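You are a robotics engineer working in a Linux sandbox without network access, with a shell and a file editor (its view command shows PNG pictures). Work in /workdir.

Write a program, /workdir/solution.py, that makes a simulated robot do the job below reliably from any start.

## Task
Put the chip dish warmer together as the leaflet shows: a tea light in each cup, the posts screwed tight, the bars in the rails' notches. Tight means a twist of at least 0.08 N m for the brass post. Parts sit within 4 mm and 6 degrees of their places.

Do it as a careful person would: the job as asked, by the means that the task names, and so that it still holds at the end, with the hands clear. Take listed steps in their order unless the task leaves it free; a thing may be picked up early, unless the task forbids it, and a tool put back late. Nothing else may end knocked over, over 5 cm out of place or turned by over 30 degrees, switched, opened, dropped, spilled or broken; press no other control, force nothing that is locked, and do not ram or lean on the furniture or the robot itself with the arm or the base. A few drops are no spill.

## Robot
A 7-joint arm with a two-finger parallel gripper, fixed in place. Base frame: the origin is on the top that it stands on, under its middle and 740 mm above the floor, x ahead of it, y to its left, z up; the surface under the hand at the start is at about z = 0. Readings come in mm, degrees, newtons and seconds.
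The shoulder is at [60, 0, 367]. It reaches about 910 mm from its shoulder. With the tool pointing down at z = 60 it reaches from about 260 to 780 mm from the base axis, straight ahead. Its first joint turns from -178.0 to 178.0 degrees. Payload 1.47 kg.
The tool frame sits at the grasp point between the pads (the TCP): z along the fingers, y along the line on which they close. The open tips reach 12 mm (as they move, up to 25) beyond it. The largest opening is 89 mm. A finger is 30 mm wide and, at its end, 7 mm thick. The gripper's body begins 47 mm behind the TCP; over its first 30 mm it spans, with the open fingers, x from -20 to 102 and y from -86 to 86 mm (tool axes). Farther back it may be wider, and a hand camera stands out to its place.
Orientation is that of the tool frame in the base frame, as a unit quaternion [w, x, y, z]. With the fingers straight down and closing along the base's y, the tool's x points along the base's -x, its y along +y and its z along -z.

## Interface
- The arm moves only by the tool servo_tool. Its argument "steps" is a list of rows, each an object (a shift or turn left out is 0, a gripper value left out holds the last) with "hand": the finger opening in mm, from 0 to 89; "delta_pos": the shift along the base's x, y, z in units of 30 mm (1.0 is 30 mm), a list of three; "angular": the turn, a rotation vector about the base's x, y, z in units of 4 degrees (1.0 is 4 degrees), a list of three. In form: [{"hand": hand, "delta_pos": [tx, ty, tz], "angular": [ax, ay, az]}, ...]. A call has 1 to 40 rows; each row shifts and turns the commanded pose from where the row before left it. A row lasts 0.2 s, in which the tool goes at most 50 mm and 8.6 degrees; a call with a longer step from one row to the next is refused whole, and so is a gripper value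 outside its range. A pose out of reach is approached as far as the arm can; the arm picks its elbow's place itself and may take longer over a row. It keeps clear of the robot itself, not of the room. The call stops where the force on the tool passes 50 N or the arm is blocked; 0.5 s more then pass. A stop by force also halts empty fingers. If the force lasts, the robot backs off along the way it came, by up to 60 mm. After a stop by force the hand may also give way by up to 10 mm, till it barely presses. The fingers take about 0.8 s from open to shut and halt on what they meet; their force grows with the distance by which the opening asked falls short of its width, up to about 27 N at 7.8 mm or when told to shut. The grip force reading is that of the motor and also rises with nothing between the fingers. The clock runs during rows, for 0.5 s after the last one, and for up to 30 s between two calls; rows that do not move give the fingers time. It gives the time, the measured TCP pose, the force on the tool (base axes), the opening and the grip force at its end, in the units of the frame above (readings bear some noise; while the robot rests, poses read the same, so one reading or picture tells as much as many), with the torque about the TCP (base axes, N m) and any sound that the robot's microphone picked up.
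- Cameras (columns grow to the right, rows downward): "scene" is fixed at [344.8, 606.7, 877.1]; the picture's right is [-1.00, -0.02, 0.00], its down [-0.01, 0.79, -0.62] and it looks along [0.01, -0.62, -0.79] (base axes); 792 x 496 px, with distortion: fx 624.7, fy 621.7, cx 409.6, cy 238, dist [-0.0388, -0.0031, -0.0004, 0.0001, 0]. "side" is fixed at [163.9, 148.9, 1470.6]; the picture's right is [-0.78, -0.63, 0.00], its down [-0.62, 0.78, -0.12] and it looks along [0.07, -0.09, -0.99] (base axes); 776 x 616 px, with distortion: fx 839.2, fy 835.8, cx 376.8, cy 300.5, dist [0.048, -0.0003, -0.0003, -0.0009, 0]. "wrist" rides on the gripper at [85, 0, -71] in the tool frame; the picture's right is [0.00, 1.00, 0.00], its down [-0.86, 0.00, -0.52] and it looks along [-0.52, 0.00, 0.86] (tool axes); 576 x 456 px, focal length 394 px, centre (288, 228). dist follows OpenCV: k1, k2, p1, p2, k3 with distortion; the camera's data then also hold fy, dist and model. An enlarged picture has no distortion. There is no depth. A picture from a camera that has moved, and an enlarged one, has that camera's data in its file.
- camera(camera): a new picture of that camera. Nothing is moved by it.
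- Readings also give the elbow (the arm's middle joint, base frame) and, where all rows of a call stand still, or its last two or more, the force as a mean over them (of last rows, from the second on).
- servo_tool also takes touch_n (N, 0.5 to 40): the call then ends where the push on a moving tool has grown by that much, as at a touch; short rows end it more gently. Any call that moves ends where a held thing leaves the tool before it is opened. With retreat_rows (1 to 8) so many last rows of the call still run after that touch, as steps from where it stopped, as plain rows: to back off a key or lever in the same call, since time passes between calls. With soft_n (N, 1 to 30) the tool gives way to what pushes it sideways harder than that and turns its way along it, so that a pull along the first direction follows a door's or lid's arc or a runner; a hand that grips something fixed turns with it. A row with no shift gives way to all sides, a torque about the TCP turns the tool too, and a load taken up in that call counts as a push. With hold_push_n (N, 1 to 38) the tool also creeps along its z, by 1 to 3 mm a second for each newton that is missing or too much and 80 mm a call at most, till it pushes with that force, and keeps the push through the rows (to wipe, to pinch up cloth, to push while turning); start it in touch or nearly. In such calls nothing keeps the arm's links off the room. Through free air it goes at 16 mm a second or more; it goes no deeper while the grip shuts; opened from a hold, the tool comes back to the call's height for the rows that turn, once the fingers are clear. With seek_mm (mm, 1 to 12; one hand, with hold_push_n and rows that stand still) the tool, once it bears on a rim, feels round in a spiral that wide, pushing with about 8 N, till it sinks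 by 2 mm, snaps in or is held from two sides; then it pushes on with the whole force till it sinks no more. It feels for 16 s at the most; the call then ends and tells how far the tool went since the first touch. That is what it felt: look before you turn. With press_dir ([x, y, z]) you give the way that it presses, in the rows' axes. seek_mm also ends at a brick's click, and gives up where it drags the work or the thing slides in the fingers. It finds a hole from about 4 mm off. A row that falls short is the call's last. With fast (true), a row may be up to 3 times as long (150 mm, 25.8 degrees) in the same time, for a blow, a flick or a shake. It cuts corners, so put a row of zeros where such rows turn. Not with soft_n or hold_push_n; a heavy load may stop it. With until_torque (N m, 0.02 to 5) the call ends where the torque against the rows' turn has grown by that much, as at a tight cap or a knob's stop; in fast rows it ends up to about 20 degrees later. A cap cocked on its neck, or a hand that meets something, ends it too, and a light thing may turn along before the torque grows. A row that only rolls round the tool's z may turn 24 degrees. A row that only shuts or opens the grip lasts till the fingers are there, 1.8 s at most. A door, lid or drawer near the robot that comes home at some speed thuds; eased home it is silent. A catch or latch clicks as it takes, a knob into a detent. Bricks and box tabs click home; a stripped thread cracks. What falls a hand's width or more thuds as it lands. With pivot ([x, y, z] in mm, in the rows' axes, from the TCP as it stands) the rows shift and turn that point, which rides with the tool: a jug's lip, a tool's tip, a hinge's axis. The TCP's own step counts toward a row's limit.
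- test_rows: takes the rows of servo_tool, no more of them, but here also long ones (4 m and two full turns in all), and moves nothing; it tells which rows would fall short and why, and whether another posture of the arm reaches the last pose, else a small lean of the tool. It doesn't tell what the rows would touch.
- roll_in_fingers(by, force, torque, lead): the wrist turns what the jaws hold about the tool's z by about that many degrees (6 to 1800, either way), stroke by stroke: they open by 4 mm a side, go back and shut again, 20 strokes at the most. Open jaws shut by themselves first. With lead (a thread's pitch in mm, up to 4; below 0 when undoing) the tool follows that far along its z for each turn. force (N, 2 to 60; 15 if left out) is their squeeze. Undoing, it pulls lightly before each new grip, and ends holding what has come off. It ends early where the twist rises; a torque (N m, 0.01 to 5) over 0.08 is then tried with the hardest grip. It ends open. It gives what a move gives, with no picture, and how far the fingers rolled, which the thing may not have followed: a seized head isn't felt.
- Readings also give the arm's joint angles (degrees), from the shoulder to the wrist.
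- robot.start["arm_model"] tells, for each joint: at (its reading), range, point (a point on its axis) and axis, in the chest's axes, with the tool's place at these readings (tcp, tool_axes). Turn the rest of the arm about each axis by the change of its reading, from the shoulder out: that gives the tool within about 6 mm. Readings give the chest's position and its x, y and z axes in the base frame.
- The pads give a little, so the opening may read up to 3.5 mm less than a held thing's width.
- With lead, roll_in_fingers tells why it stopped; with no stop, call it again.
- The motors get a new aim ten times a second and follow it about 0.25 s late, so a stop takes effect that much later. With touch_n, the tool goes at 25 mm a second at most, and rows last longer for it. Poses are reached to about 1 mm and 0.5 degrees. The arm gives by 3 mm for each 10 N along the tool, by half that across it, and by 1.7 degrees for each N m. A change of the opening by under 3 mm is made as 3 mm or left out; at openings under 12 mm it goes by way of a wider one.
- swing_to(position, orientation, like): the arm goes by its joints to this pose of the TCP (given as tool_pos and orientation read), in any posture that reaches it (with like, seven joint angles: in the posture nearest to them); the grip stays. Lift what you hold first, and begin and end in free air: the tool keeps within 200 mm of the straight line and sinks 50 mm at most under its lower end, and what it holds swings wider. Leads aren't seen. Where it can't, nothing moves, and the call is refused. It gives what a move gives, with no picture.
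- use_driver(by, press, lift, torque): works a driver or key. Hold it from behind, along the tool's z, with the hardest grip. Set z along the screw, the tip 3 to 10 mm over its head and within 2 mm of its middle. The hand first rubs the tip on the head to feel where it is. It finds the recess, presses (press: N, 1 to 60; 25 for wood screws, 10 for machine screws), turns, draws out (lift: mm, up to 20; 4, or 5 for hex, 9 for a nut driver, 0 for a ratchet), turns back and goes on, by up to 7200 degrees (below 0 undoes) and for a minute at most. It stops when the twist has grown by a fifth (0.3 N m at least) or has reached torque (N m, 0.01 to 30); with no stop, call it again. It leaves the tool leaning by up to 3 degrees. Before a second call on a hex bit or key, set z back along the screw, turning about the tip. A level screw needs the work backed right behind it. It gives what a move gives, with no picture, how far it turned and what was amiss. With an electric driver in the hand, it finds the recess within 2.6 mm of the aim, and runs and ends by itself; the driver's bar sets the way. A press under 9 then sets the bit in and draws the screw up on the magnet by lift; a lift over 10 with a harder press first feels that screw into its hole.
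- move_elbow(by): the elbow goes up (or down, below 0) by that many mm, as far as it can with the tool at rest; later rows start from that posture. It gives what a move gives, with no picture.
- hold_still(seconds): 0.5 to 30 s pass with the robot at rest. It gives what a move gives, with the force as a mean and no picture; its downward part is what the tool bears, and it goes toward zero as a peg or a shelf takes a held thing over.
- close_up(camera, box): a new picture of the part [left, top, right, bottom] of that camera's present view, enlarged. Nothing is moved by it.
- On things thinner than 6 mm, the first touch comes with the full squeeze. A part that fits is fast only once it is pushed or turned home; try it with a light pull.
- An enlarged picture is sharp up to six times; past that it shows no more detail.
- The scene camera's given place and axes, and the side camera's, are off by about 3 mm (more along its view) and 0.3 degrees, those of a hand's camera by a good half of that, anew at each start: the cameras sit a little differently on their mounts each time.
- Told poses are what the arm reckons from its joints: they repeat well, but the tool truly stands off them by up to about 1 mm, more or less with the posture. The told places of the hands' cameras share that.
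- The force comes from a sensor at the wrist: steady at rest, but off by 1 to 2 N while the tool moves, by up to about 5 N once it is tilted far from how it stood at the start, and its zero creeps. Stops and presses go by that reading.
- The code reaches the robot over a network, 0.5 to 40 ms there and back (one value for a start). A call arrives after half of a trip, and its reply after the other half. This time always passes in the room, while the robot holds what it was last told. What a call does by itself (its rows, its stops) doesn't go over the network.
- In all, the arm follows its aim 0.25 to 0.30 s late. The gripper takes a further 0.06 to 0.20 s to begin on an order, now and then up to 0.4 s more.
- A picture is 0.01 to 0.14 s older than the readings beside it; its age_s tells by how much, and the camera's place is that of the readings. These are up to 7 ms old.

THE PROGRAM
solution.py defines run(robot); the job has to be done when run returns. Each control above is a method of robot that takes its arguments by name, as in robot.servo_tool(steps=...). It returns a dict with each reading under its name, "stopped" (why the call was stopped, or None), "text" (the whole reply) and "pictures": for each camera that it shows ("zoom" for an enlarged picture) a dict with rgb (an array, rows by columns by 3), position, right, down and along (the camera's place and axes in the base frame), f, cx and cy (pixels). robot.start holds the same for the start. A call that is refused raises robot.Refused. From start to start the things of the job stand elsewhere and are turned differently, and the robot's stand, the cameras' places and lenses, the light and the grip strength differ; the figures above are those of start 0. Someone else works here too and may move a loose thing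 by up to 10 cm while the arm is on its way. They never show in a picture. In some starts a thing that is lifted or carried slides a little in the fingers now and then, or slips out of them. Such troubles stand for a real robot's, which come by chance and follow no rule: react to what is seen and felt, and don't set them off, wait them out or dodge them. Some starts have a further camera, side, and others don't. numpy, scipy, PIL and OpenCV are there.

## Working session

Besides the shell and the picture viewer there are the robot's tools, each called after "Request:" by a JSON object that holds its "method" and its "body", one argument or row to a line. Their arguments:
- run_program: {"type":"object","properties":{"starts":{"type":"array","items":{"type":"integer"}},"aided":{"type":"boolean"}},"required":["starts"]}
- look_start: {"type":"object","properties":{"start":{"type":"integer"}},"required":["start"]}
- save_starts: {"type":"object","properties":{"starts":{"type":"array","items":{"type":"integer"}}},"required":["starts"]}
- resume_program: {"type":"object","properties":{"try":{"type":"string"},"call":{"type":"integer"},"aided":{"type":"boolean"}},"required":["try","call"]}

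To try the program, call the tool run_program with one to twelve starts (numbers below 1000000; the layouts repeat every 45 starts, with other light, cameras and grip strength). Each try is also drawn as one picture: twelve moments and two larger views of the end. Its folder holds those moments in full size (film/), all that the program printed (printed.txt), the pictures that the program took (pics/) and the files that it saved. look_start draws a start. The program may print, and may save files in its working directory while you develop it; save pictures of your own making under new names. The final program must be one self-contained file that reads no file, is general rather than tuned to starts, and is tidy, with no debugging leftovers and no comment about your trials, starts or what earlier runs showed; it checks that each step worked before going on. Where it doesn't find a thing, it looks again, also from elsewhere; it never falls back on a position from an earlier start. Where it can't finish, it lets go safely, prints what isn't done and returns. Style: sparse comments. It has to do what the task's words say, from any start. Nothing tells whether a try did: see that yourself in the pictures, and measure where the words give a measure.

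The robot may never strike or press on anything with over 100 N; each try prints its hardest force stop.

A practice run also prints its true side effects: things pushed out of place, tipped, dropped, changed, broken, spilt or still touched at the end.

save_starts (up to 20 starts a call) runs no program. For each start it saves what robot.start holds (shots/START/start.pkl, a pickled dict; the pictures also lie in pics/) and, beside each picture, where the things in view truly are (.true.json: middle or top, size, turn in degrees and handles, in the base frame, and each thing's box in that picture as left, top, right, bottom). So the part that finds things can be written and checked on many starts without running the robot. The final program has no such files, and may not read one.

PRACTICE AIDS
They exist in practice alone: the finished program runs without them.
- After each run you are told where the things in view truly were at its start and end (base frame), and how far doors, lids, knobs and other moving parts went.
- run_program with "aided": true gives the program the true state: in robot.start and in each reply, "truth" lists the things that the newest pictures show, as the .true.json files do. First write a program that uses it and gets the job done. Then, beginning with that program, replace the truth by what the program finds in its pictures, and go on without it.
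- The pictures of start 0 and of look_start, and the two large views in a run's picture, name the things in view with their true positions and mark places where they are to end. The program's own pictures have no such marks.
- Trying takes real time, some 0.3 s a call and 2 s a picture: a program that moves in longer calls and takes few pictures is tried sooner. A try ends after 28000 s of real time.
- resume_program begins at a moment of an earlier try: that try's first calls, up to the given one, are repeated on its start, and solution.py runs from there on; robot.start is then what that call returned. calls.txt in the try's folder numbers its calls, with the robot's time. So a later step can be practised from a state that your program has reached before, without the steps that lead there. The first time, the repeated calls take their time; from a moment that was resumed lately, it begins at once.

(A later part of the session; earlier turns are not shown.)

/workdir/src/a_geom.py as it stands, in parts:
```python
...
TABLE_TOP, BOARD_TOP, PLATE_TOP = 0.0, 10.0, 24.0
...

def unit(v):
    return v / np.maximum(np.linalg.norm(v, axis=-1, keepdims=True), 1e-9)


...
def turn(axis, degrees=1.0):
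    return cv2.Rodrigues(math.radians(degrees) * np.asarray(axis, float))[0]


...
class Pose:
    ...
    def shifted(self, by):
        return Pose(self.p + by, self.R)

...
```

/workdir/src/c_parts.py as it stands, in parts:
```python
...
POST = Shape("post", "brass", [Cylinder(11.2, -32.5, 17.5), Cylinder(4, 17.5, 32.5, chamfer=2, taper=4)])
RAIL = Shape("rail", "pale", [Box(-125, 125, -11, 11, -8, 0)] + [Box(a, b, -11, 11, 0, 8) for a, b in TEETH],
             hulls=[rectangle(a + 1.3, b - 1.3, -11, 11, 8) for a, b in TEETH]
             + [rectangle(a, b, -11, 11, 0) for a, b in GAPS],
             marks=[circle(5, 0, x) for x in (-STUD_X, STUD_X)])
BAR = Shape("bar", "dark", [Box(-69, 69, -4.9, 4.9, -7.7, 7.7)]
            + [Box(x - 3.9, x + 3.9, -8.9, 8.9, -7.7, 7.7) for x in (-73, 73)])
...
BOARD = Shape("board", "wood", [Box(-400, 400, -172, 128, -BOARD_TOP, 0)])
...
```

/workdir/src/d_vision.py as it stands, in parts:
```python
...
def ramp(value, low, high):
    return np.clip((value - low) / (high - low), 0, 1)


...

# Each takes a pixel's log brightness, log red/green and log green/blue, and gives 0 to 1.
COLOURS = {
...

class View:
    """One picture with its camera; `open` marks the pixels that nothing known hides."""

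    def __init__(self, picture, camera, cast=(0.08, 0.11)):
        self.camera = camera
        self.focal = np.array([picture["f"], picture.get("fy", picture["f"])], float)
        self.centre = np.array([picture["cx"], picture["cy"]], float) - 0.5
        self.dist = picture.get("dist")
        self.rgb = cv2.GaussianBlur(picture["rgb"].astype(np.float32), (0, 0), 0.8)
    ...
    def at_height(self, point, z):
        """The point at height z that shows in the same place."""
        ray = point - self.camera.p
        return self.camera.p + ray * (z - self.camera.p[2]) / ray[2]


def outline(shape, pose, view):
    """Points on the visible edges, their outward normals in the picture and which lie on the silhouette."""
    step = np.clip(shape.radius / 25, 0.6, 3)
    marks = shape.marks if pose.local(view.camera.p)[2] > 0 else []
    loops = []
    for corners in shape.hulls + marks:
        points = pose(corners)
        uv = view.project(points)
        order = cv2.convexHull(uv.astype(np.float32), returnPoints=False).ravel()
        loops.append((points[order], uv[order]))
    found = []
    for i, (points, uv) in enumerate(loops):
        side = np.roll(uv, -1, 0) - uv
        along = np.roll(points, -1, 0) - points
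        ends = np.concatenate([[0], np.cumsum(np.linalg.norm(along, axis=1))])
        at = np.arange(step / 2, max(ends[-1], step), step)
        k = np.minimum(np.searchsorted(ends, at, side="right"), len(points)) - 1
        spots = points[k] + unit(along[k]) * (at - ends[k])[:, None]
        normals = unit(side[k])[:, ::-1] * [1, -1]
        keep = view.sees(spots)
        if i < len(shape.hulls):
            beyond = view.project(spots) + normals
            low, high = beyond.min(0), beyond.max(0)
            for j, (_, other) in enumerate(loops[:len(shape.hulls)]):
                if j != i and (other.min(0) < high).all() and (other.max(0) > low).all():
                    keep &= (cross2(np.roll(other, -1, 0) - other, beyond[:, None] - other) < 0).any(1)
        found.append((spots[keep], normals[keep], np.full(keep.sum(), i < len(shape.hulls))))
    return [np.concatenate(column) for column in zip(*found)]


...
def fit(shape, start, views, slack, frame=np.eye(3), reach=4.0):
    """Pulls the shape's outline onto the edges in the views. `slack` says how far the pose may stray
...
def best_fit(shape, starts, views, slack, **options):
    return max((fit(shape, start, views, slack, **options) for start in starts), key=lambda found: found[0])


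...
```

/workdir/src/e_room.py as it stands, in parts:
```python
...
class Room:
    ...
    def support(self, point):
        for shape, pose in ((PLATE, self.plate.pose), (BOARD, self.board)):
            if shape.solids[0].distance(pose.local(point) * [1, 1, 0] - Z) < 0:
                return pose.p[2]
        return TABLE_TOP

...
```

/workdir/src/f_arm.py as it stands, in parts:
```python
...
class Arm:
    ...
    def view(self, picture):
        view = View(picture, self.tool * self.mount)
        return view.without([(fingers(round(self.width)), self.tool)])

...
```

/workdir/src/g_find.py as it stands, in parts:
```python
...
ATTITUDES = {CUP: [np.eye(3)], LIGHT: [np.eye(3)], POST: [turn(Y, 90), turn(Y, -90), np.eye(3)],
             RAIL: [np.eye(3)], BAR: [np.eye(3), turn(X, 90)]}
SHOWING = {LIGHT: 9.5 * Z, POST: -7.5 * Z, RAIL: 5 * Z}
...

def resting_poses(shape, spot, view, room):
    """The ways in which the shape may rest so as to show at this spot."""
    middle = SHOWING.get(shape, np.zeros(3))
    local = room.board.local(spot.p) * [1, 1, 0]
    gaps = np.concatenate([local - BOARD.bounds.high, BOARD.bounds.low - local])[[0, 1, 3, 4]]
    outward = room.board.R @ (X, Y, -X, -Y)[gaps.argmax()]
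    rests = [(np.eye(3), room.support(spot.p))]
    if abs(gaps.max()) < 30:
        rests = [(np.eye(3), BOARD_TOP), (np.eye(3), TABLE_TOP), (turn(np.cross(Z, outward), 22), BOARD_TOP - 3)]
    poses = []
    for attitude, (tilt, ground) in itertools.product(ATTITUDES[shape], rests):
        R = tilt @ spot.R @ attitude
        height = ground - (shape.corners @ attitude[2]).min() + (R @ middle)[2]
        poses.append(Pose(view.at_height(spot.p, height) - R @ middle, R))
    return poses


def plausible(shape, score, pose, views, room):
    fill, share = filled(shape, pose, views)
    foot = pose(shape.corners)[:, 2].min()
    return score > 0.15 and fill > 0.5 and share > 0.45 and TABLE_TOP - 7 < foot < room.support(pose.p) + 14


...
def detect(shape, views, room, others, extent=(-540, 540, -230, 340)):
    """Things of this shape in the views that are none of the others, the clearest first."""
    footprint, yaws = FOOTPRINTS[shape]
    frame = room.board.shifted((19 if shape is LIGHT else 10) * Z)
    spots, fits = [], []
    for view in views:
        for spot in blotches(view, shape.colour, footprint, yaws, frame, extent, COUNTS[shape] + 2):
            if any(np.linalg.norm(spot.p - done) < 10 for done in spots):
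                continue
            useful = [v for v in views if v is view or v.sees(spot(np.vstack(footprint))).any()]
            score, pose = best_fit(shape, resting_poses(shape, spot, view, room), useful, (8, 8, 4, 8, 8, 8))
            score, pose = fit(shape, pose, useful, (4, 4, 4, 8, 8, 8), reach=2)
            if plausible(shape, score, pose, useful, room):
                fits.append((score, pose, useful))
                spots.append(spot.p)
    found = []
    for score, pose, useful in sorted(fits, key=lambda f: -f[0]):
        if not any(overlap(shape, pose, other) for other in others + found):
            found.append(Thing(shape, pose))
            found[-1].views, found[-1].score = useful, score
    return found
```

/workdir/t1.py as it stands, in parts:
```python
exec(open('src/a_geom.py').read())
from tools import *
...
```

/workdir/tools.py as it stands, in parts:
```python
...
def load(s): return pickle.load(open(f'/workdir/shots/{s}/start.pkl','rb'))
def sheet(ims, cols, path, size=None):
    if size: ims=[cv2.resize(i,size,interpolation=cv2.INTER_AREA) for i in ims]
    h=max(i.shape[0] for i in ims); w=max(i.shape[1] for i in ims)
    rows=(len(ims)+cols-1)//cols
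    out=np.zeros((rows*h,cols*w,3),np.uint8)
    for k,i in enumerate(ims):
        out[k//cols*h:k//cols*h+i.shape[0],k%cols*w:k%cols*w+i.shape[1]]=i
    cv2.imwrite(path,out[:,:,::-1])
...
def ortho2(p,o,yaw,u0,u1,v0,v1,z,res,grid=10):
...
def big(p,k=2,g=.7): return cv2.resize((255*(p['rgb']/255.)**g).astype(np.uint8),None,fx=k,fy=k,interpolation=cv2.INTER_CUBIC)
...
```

View /workdir/v/a.png

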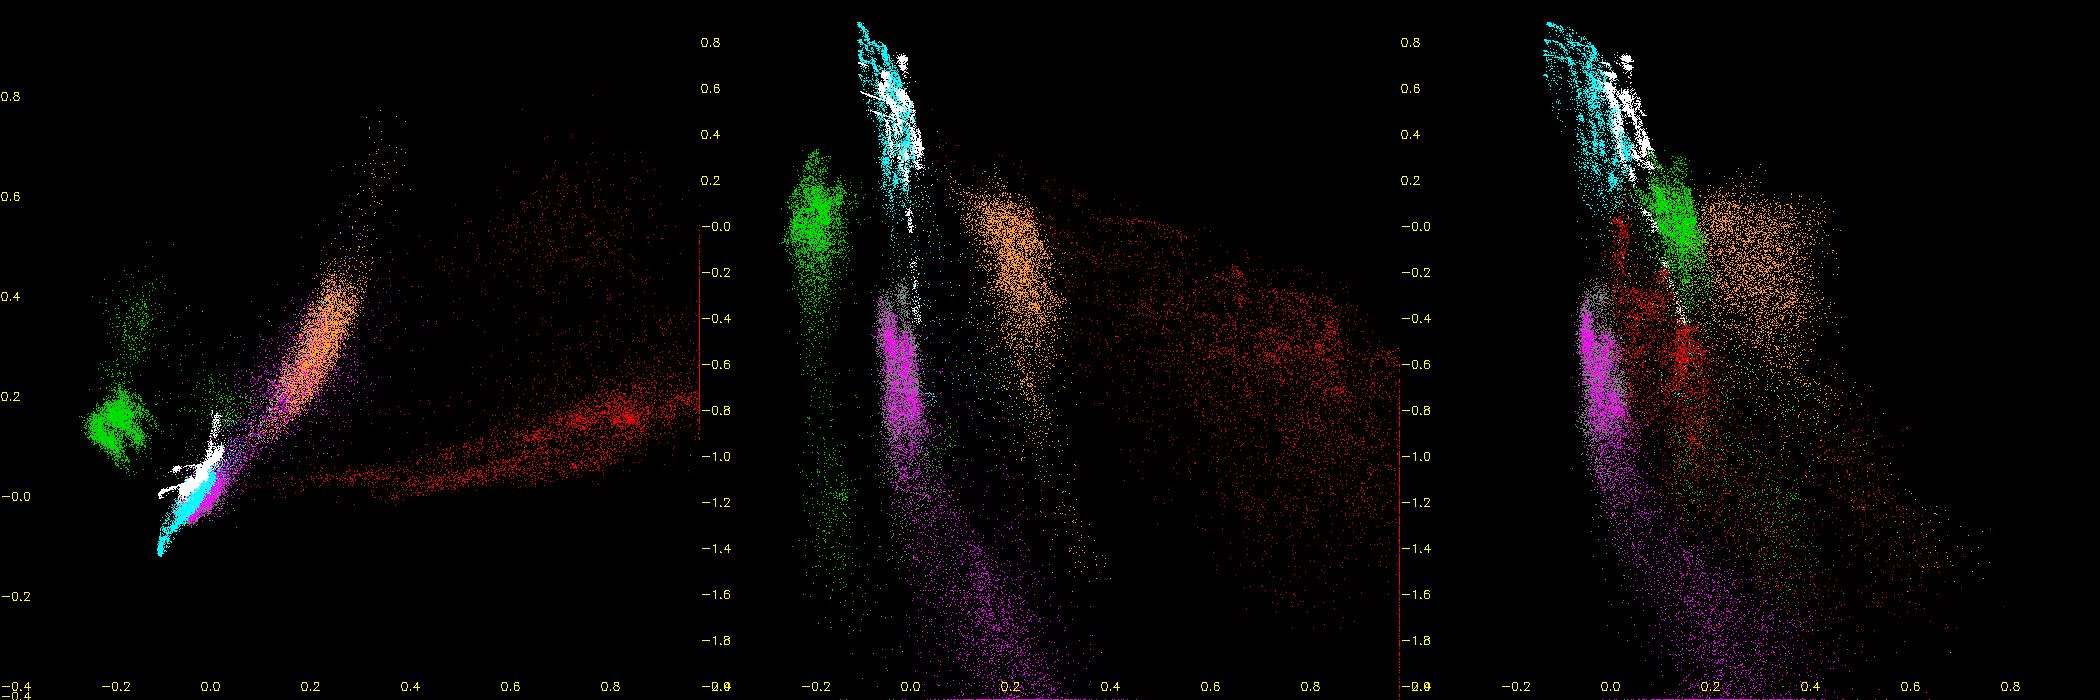

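```bash
cd /workdir && python3 - <<'E'
s=open('src/d_vision.py').read()
a=s.index('# Each takes'); b=s.index('class View')
s=s[:a]+'''def neutral(a, b):
    return ramp(a, 0.15, 0.08) * ramp(b - a, 0.22, 0.14)


# Each takes a pixel's log brightness, log red/green and log green/blue, and gives 0 to 1.
COLOURS = {
    "red": lambda light, a, b: ramp(a - b, 0.05, 0.25) * ramp(a, 0.15, 0.3),
    "brass": lambda light, a, b: ramp(b - 0.3 * a, 0.42, 0.65),
    "pale": lambda light, a, b: neutral(a, b) * ramp(light, 4.1, 4.5),
    "dark": lambda light, a, b: np.maximum(neutral(a, b) * ramp(light, 5.2, 4.9),
                                           ramp(light + 1.5 * b, 4.25, 3.95) * ramp(a, -0.12, -0.04)),
    "wood": lambda light, a, b: ramp(a, 0.05, 0.15) * ramp(b, 0.08, 0.2),
}


'''+s[b:]
s=s.replace('''    step = np.clip(shape.radius / 25, 0.6, 3)
''','').replace('''        at = np.arange(step / 2''','''        step = np.clip(ends[-1] / 70, 0.8, 3)
        at = np.arange(step / 2''')
open('src/d_vision.py','w').write(s)
s=open('src/g_find.py').read()
a=s.index('def resting_poses'); b=s.index('def plausible')
s=s[:a]+'''LEVEL, TILTED, FREE = (8, 8, 0.5, 0.1, 0.1, 8), (8, 8, 1.5, 4, 4, 8), (3, 3, 3, 6, 6, 6)


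def resting_poses(shape, spot, view, room):
    """The ways in which the shape may rest so as to show at this spot, each with its slack."""
    middle = SHOWING.get(shape, np.zeros(3))
    local = room.board.local(spot.p) * [1, 1, 0]
    gaps = np.concatenate([local - BOARD.bounds.high, BOARD.bounds.low - local])[[0, 1, 3, 4]]
    outward = room.board.R @ (X, Y, -X, -Y)[gaps.argmax()]
    rests = [(np.eye(3), room.support(spot.p), LEVEL)]
    if abs(gaps.max()) < 32:
        rests = [(np.eye(3), BOARD_TOP, LEVEL), (np.eye(3), TABLE_TOP, LEVEL),
                 (turn(np.cross(Z, outward), 23), BOARD_TOP - 3, TILTED)]
    poses = []
    for attitude, (tilt, ground, slack) in itertools.product(ATTITUDES[shape], rests):
        R = tilt @ spot.R @ attitude
        height = ground - (shape.corners @ attitude[2]).min() + (R @ middle)[2]
        poses.append((Pose(view.at_height(spot.p, height) - R @ middle, R), slack))
    return poses


def fit_resting(shape, starts, views):
    """The best fit from these starts; a pose that isn't level has to fit clearly better."""
    def attempt(start, slack, reach=4.0):
        score, pose = fit(shape, start, views, slack, reach=reach)
        return score * {LEVEL: 1.0, TILTED: 0.92, FREE: 0.85}[slack], pose, slack

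    best = max((attempt(*start) for start in starts), key=first)
    if shape in (BAR, RAIL, POST):
        length = best[1].R[:, 2 if shape is POST else 0] * shape.radius
        best = max([best] + [attempt(best[1].shifted(k * length), best[2]) for k in (-0.3, -0.15, 0.15, 0.3)], key=first)
    return max(best, attempt(best[1], FREE, 2.0), key=first)[:2]


'''+s[b:]
s=s.replace('''            score, pose = best_fit(shape, resting_poses(shape, spot, view, room), useful, (8, 8, 4, 8, 8, 8))
            score, pose = fit(shape, pose, useful, (4, 4, 4, 8, 8, 8), reach=2)
''','''            score, pose = fit_resting(shape, resting_poses(shape, spot, view, room), useful)
''').replace("score > 0.15 and fill > 0.5","score > 0.2 and fill > 0.5")
open('src/g_find.py','w').write(s)
s=open('src/a_geom.py').read()
s=s.replace('''def unit(v):''','''def first(entry):
    return entry[0]


def unit(v):''')
open('src/a_geom.py','w').write(s)
E
sed -i 's/+(f" h{h:.0f}\]" if sh is POST else .\].)/+"]"/' t8.py; python3 t8.py runs/013_*; python3 -c "
from tools import *
ims=[]
for s,k in ((20,4),(5,4),(5,2),(8,3)):
    st,out=pickle.load(open(f'runs/013_start{s}/survey.pkl','rb')); p=dict(out[k][0]); p['rgb']=big(p,1,.45); ims.append(ortho2(p,(0,0),0,-100,250,-200,200,10,.7,grid=20))
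sheet(ims,4,'v/b.png')"
```

```text
== start 1 plate [ 226.7 -127.8   23.8] 45.05 0.28 board [-0.1  2.5 -0. ] 0.38
rail      5.9s  [0.52 f0.97 e1.0,-0.2 t0/0] [0.47 f0.91 e0.6,-0.5 t0/0] [0.29 f0.74 e49.7,-0.6 t0/0] [0.25 f0.71 e143.2,-0.2 t0/0] [0.22 f0.67 e98.1,-0.3 t0/0] [0.21 f0.52 e93.4,-0.4 t0/0]
bar       3.5s  [0.60 f0.88 e0.6,-0.5 t0/0] [0.58 f0.86 e0.9,-0.6 t0/0] [0.58 f0.88 e1.4,-0.3 t0/0] [0.57 f0.86 e0.8,-0.2 t0/0] [0.32 f0.86 e273.4,-10.3 t0/0] [0.27 f0.65 e29.2,-0.1 t0/0] [0.27 f0.72 e32.8,-0.2 t0/0] [0.22 f0.68 e59.3,-0.0 t0/0] [0.21 f0.54 e59.8,-0.1 t0/0]
cup       0.5s  [0.44 f0.94 e1.2,0.1 t0/0] [0.36 f0.90 e1.1,0.1 t0/0] [0.27 f0.87 e1.1,0.0 t0/0]
post      3.0s  [0.47 f0.78 e0.8,0.1 t90/90] [0.46 f0.67 e1.4,-0.0 t90/90] [0.41 f0.73 e1.3,0.2 t90/90] [0.32 f0.59 e15.0,0.2 t90/90]
tea light 0.4s  [0.63 f1.00 e0.8,1.7 t3/0] [0.56 f1.00 e0.6,-0.5 t0/0] [0.54 f0.99 e1.5,-1.2 t33/34]
== start 20 plate [250.4 225.7  24.1] 90.09 0.23 board [-5.1  1.5 -0. ] 0.39
rail      5.9s  [0.47 f0.97 e0.6,0.0 t0/0] [0.46 f0.98 e0.0,-0.3 t0/0] [0.24 f0.91 e94.2,-0.4 t0/0]
bar       3.8s  [0.53 f0.88 e1.2,-0.2 t18/18] [0.47 f0.91 e0.4,-0.1 t0/0] [0.47 f0.90 e0.0,-0.2 t0/0] [0.43 f0.94 e0.4,-0.1 t0/0] [0.25 f0.69 e40.8,0.0 t0/0] [0.20 f0.91 e51.0,-0.1 t0/0]
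cup       0.5s  [0.43 f0.94 e0.8,-0.0 t0/0] [0.39 f0.93 e0.4,0.0 t0/0] [0.31 f0.90 e0.7,0.1 t0/0]
post      3.3s  [0.49 f0.86 e0.9,0.2 t90/90] [0.39 f0.73 e1.6,-4.8 t90/111] [0.38 f0.80 e1.1,-0.8 t90/86] [0.30 f0.75 e0.9,0.1 t90/90]
tea light 0.4s  [0.55 f1.00 e1.3,-0.5 t0/0] [0.53 f0.96 e1.4,-0.4 t0/0] [0.52 f1.00 e0.3,-0.6 t0/0]
== start 23 plate [249.9 120.2  24.2] 90.17 0.37 board [ 0.5  1.9 -0. ] 0.38
rail      6.0s  [0.53 f0.95 e0.6,0.3 t0/0] [0.53 f0.96 e0.7,-0.0 t0/0] [0.25 f0.72 e93.3,0.1 t0/0] [0.23 f0.71 e133.0,0.4 t0/0]
bar       3.4s  [0.61 f0.88 e0.6,-0.1 t0/0] [0.59 f0.87 e0.3,0.3 t0/0] [0.55 f0.88 e0.4,0.2 t0/0] [0.51 f0.89 e0.3,0.3 t0/0] [0.29 f0.85 e64.9,0.5 t0/0] [0.25 f0.67 e401.0,0.9 t90/0] [0.24 f0.68 e271.3,-9.1 t90/0] [0.24 f0.53 e279.2,-9.1 t90/0] [0.23 f0.65 e154.5,-1.7 t25/0]
cup       0.5s  [0.42 f0.95 e0.7,-0.2 t0/0] [0.35 f0.88 e0.8,0.1 t0/0] [0.34 f0.93 e1.1,-0.0 t0/0]
post      3.2s  [0.60 f0.83 e1.3,0.1 t90/90] [0.57 f0.75 e0.2,0.4 t90/90] [0.53 f0.82 e1.1,-0.1 t90/90] [0.46 f0.77 e0.9,-0.1 t90/90]
tea light 0.4s  [0.78 f0.99 e0.9,-0.5 t0/0] [0.63 f0.99 e0.9,-1.4 t35/34] [0.57 f0.99 e1.6,-1.8 t4/0]
== start 33 plate [261.5 -91.   24. ] 45.14 0.25 board [-2.3  2.1 -0. ] 0.3
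rail      6.3s  [0.49 f0.97 e1.5,-0.3 t0/0] [0.39 f0.95 e2.8,-1.8 t18/19] [0.28 f0.73 e93.6,-0.3 t0/0]
bar       3.7s  [0.59 f0.88 e2.6,-0.3 t0/0] [0.56 f0.86 e1.7,-0.3 t0/0] [0.54 f0.84 e2.5,-0.1 t0/0] [0.47 f0.86 e2.0,0.1 t0/0] [0.22 f0.68 e399.5,0.9 t90/0]
cup       0.5s  [0.42 f0.92 e1.5,-2.2 t24/25] [0.31 f0.95 e1.5,-0.1 t0/0] [0.23 f0.78 e1.8,-1.5 t4/0]
post      3.3s  [0.51 f0.82 e1.7,0.1 t90/90] [0.46 f0.71 e1.7,0.3 t90/90] [0.44 f0.80 e1.4,0.0 t90/90]
tea light 0.4s  [0.52 f0.99 e2.4,-0.5 t0/0] [0.51 f0.99 e2.1,-0.6 t0/0] [0.48 f1.00 e1.7,-0.4 t3/0]
== start 5 plate [261.6 -92.3  24. ] 44.88 0.33 board [-0.7  3.1 -0. ] 0.34
rail      6.0s  [0.56 f0.97 e1.4,-0.5 t0/0] [0.51 f0.94 e0.6,-0.2 t0/0] [0.25 f0.76 e94.5,-0.1 t0/0] [0.23 f0.59 e78.8,-0.3 t0/0]
bar       3.3s  [0.61 f0.85 e0.8,0.0 t0/0] [0.61 f0.91 e0.5,-0.1 t90/90] [0.59 f0.85 e1.5,-0.1 t0/0] [0.54 f0.87 e1.1,0.3 t0/0] [0.32 f0.89 e270.6,-10.3 t0/0] [0.23 f0.79 e61.2,-0.3 t0/0] [0.21 f0.58 e58.6,-0.3 t0/0]
cup       0.5s  [0.43 f0.93 e0.5,-0.1 t0/0] [0.34 f0.84 e1.1,0.0 t0/0] [0.27 f0.76 e1.2,0.0 t0/0]
post      3.8s  [0.52 f0.83 e1.1,-0.4 t0/0] [0.48 f0.81 e0.5,0.0 t90/90] [0.45 f0.78 e0.2,0.3 t90/90] [0.43 f0.84 e1.1,2.4 t71/75]
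tea light 0.4s  [0.65 f0.99 e0.5,-0.5 t0/0] [0.59 f1.00 e0.5,-0.4 t0/0] [0.54 f1.00 e0.4,-0.6 t0/0]
== start 8 plate [249.9 220.   24.1] 89.84 0.31 board [-0.3  2.  -0. ] 0.39
rail      6.6s  [0.45 f0.99 e1.0,-0.1 t0/0] [0.45 f0.99 e0.7,0.1 t0/0] [0.29 f0.84 e100.2,-10.0 t0/0]
bar       3.9s  [0.56 f0.89 e1.5,0.0 t90/90] [0.51 f0.86 e0.8,0.0 t0/0] [0.47 f0.89 e0.4,0.2 t0/0] [0.42 f0.93 e1.1,-0.2 t0/0] [0.25 f0.66 e39.6,0.2 t0/0]
cup       0.5s  [0.44 f0.96 e0.9,-0.0 t0/0] [0.32 f0.89 e0.8,-0.0 t0/0] [0.30 f0.81 e1.3,0.0 t0/0]
post      3.2s  [0.51 f0.82 e0.5,0.5 t90/90] [0.47 f0.73 e0.6,0.2 t90/90] [0.46 f0.86 e2.1,-3.9 t90/104]
tea light 0.3s  [0.53 f1.00 e0.7,-0.3 t0/0] [0.51 f1.00 e0.6,-0.3 t0/0] [0.51 f1.00 e0.5,-0.3 t0/0]
```

View /workdir/v/b.png

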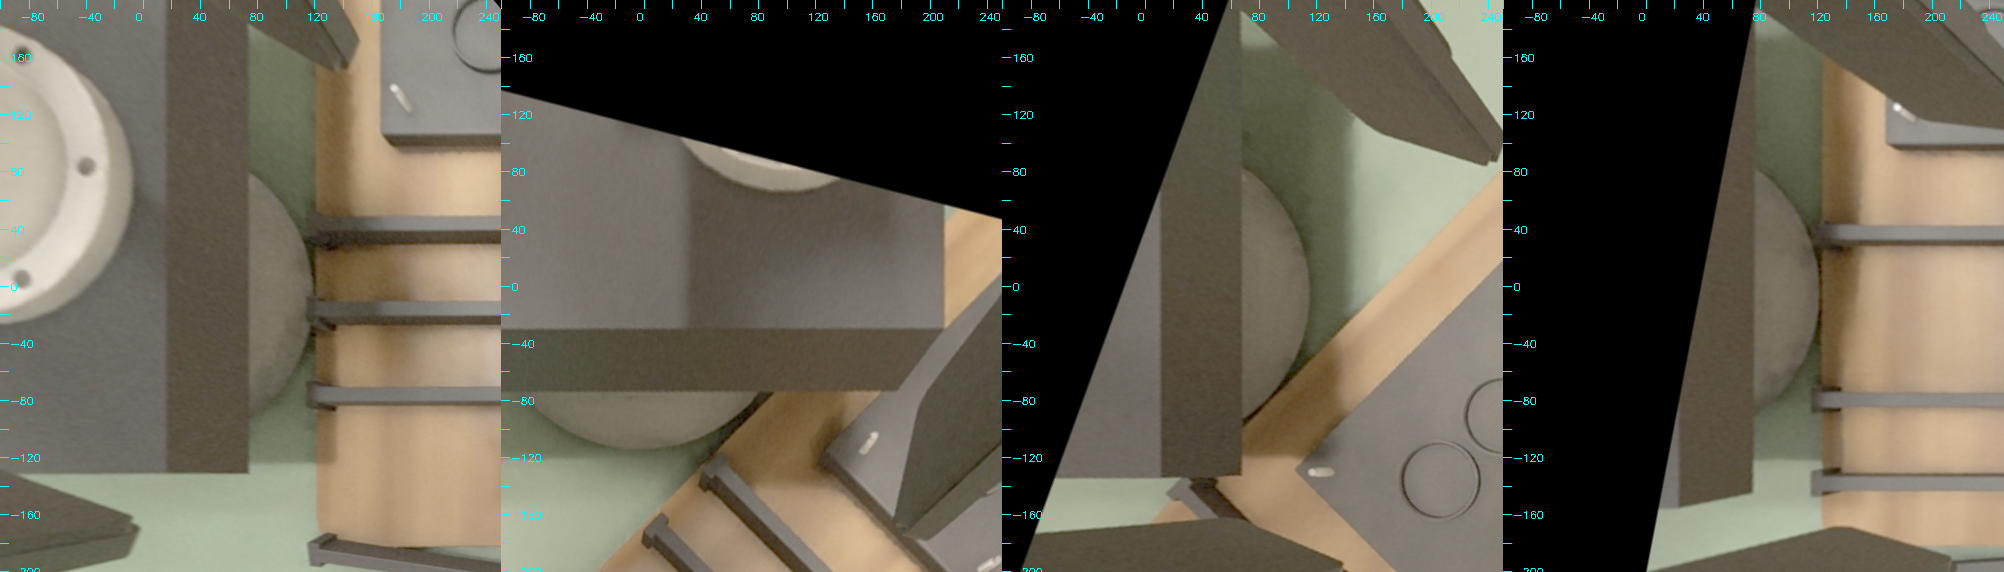

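```bash
cd /workdir && ls && wc -l src/*.py && cat src/a_geom.py src/b_shapes.py src/c_parts.py
```

```text
base_exp.py
dev_survey.py
pics
plates.pkl
runs
shots
solution.py
src
start0
t1.py
t2.py
t3.py
t4.py
t5.py
t6.py
t7.py
t8.py
t9.py
tools.py
v
  104 src/a_geom.py
   61 src/b_shapes.py
   63 src/c_parts.py
  225 src/d_vision.py
   88 src/e_room.py
   66 src/f_arm.py
   86 src/g_find.py
   45 src/h_job.py
  738 total
"""Puts the chip dish warmer together: cups, tea lights, posts, rails, bars.

Parts are found and measured with the wrist camera by fitting their outlines to the pictures.
Lengths are in mm and angles in degrees, in the base frame unless said otherwise.
"""
import copy
import functools
import itertools
import math

import cv2
import numpy as np
from scipy.spatial.transform import Rotation

X, Y, Z = np.eye(3)
TABLE_TOP, BOARD_TOP, PLATE_TOP = 0.0, 10.0, 24.0
SHOULDER = np.array([60.0, 0.0, 367.0])


class Setback(Exception):
    """A step did not work; another go may."""


# ---------------------------------------------------------------- geometry

def first(entry):
    return entry[0]


def unit(v):
    return v / np.maximum(np.linalg.norm(v, axis=-1, keepdims=True), 1e-9)


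def wrap(degrees, period=360.0):
    return (degrees + period / 2) % period - period / 2


def turn(axis, degrees=1.0):
    return cv2.Rodrigues(math.radians(degrees) * np.asarray(axis, float))[0]


def turn_vector(R):
    return np.degrees(Rotation.from_matrix(R).as_rotvec())


def angle_between(a, b):
    return math.degrees(math.atan2(np.linalg.norm(np.cross(a, b)), np.dot(a, b)))


def turn_between(a, b):
    return turn(unit(np.cross(a, b)), angle_between(a, b))


def heading(v):
    return math.degrees(math.atan2(v[1], v[0]))


def across(v):
    return math.hypot(v[0], v[1])


class Pose:
    def __init__(self, p=(0, 0, 0), R=np.eye(3)):
        self.p, self.R = np.array(p, float), np.array(R, float)

    def __mul__(self, other):
        return Pose(self(other.p), self.R @ other.R)

    def __call__(self, points):
        return np.asarray(points, float) @ self.R.T + self.p

    def local(self, points):
        return (np.asarray(points, float) - self.p) @ self.R

    def inv(self):
        return Pose(-self.p @ self.R, self.R.T)

    def shifted(self, by):
        return Pose(self.p + by, self.R)

    def turned(self, axis, degrees):
        return Pose(self.p, turn(axis, degrees) @ self.R)

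    def near(self, other, mm, degrees):
        return (np.linalg.norm(self.p - other.p) <= mm
                and np.linalg.norm(turn_vector(self.R @ other.R.T)) <= degrees)


def flat(x, y, z, yaw=0.0):
    return Pose((x, y, z), turn(Z, yaw))


def facing(yaw, lean=0.0):
    """The tool pointing down with its camera toward `yaw`; a positive lean raises the camera's side."""
    return turn(Z, yaw) @ turn(X, 180) @ turn(Y, lean)


def yaw_of(R):
    return math.degrees(math.atan2(R[1, 0] + R[0, 1], R[0, 0] - R[1, 1]))


def twist_of(tool):
    """How far the camera is turned from pointing away from the robot."""
    return wrap(yaw_of(tool.R) - heading(tool.p - SHOULDER))


# ---------------------------------------------------------------- shapes

def circle(radius, z, x=0.0, y=0.0, n=32):
    a = np.linspace(0, 2 * np.pi, n, endpoint=False)
    return np.stack([x + radius * np.cos(a), y + radius * np.sin(a), np.full(n, float(z))], 1)


def rectangle(x0, x1, y0, y1, z):
    return np.array([(x0, y0, z), (x1, y0, z), (x1, y1, z), (x0, y1, z)], float)


class Box:
    def __init__(self, x0, x1, y0, y1, z0, z1):
        self.low, self.high = np.array([x0, y0, z0], float), np.array([x1, y1, z1], float)
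        self.corners = np.vstack([rectangle(x0, x1, y0, y1, z) for z in (z0, z1)])

    def distance(self, points):
        q = np.maximum(self.low - points, points - self.high)
        return np.linalg.norm(np.maximum(q, 0), axis=-1) + np.minimum(q.max(-1), 0)

    def skin(self, step):
        axes = [np.linspace(a, b, int((b - a) / step) + 2) for a, b in zip(self.low, self.high)]
        grid = np.stack(np.meshgrid(*axes), -1).reshape(-1, 3)
        return grid[self.distance(grid) > -1e-6]


class Cylinder:
    def __init__(self, radius, z0, z1, x=0.0, y=0.0, chamfer=0.0, taper=0.0):
        self.radius, self.z0, self.z1, self.x, self.y = radius, z0, z1, x, y
        rings = [(radius, z0), (radius, z1 - taper)] + [(radius - chamfer, z1)] * (taper > 0)
        self.corners = np.vstack([circle(r, z, x, y) for r, z in rings])

    def distance(self, points):
        side = np.hypot(points[..., 0] - self.x, points[..., 1] - self.y) - self.radius
        end = np.maximum(self.z0 - points[..., 2], points[..., 2] - self.z1)
        return np.hypot(np.maximum(side, 0), np.maximum(end, 0)) + np.minimum(np.maximum(side, end), 0)

    def skin(self, step):
        heights = np.linspace(self.z0, self.z1, int((self.z1 - self.z0) / step) + 2)
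        n = max(8, int(2 * np.pi * self.radius / step))
        return np.vstack([circle(self.radius, z, self.x, self.y, n) for z in heights])


class Shape:
    """Convex solids, the hulls that make up the coloured outline, and marks that show from above."""

    def __init__(self, name, colour, solids, hulls=None, marks=()):
        self.name, self.colour, self.solids, self.marks = name, colour, solids, list(marks)
        self.hulls = [s.corners for s in solids] if hulls is None else hulls
        self.corners = np.vstack([s.corners for s in solids])
        self.radius = np.linalg.norm(self.corners, axis=1).max()
        self.bounds = Box(*np.stack([self.corners.min(0), self.corners.max(0)], 1).ravel())

    def distance(self, points):
        return np.min([s.distance(points) for s in self.solids], axis=0)

    def skin(self):
        return np.vstack([s.skin(7) for s in self.solids])


NOTCHES = (-75.0, -25.0, 25.0, 75.0)
RINGS = (-60.0, 0.0, 60.0)
STUD_X, STUD_Y, STUD_HEIGHT = 108.0, 56.0, 12.4
STUDS = [(i * STUD_X, j * STUD_Y) for i in (1, -1) for j in (-1, 1)]
TEETH = [(-98, -80.8), (-69.2, -30.8), (-19.2, 19.2), (30.8, 69.2), (80.8, 98)]
GAPS = [(-125, -98), (98, 125)] + [(x - 5.8, x + 5.8) for x in NOTCHES]

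CUP = Shape("cup", "red", [Cylinder(23, -7, 7)], marks=[circle(21.1, 7)])
LIGHT = Shape("tea light", "pale", [Cylinder(19, -9.5, 9.5)], hulls=[circle(18.9, 9.5)])
POST = Shape("post", "brass", [Cylinder(11.2, -32.5, 17.5), Cylinder(4, 17.5, 32.5, chamfer=2, taper=4)])
RAIL = Shape("rail", "pale", [Box(-125, 125, -11, 11, -8, 0)] + [Box(a, b, -11, 11, 0, 8) for a, b in TEETH],
             hulls=[rectangle(a + 1.3, b - 1.3, -11, 11, 8) for a, b in TEETH]
             + [rectangle(a, b, -11, 11, 0) for a, b in GAPS],
             marks=[circle(5, 0, x) for x in (-STUD_X, STUD_X)])
BAR = Shape("bar", "dark", [Box(-69, 69, -4.9, 4.9, -7.7, 7.7)]
            + [Box(x - 3.9, x + 3.9, -8.9, 8.9, -7.7, 7.7) for x in (-73, 73)])
STUD = Shape("stud", "pale", [Cylinder(3, 0, STUD_HEIGHT, chamfer=1.2, taper=1.5)])
PLATE = Shape("plate", "dark",
              [Box(-125, 125, -75, 75, -14, 0)] + [Cylinder(3, 0, STUD_HEIGHT, x, y) for x, y in STUDS],
              hulls=[Box(-124.6, 124.6, -74.7, 74.7, -6.8, -0.5).corners],
              marks=[STUD.corners + (x, y, 0) for x, y in STUDS])

# The board and what stands behind it are given in the frame of the plate as it is first seen.
BOARD = Shape("board", "wood", [Box(-400, 400, -172, 128, -BOARD_TOP, 0)])
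LEAFLET = Shape("leaflet", None, [Box(-212, 212, -8, 0, 0, 305)])
LEAFLET_PLACE = Pose((0, -193, -BOARD_TOP), turn(X, 30))
WALL = Shape("wall", None, [Box(-2000, 2000, -500, -400, -50, 1500)])
STAND = Shape("stand", None, [Box(-130, 135, -130, 205, 70, 95), Cylinder(64, 95, 110, 60), Cylinder(55, 95, 300, 60)])


def tip_depth(width):
    """How far the finger tips reach beyond the TCP; the fingers swing on 55 mm links."""
    return math.sqrt(55.0 ** 2 - (width / 2 - 9) ** 2) - 30.1


def mirrored(x, y0, y1, z0, z1):
    return [Box(-x, x, y0, y1, z0, z1), Box(-x, x, -y1, -y0, z0, z1)]


@functools.lru_cache(None)
def fingers(width):
    y, tip = width / 2, tip_depth(width)
    return Shape("fingers", None, mirrored(15, y, y + 7.5, tip - 17, tip) + mirrored(15, y, y + 13, tip - 34, tip - 17)
                 + mirrored(17, y, y + 22, tip - 52, tip - 34))


@functools.lru_cache(None)
def hand_skin(width):
    """Points on the hand and the wrist, each with the room that it needs."""
    knuckle = 54 + 0.36 * width
    body = (mirrored(20, 30, knuckle, -78, -38) + mirrored(18, width / 2 + 10, knuckle - 12, -40, -28)
            + [Box(-20, 20, -50, 50, -77, -47), Box(-38, 38, -50, 50, -150, -77), Box(-65, -20, -18, 18, -135, -77),
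               Box(66, 104, -16, 16, -102, -56), Cylinder(55, -300, -150)])
    near, far = fingers(width).skin, np.vstack([s.skin(18) for s in body])
    return np.vstack([near, far]), np.repeat([1.0, 7.0], [len(near), len(far)])


# The open fingers as the wrist camera sees them; they tell how that camera sits on its mount.
OPEN_TIPS = Shape("finger tips", "dark", [Box(-15, 15, -52, 52, -30, 12)], hulls=[
    np.array([(i * x, side * y, z) for x, y, tip in ((13.5, 44.1, 9.95), (14.5, 46.8, 11.3), (14.5, 52.4, 11.3))
              for i in (-1, 1) for z in (-30, tip)]) for side in (-1, 1)])
```

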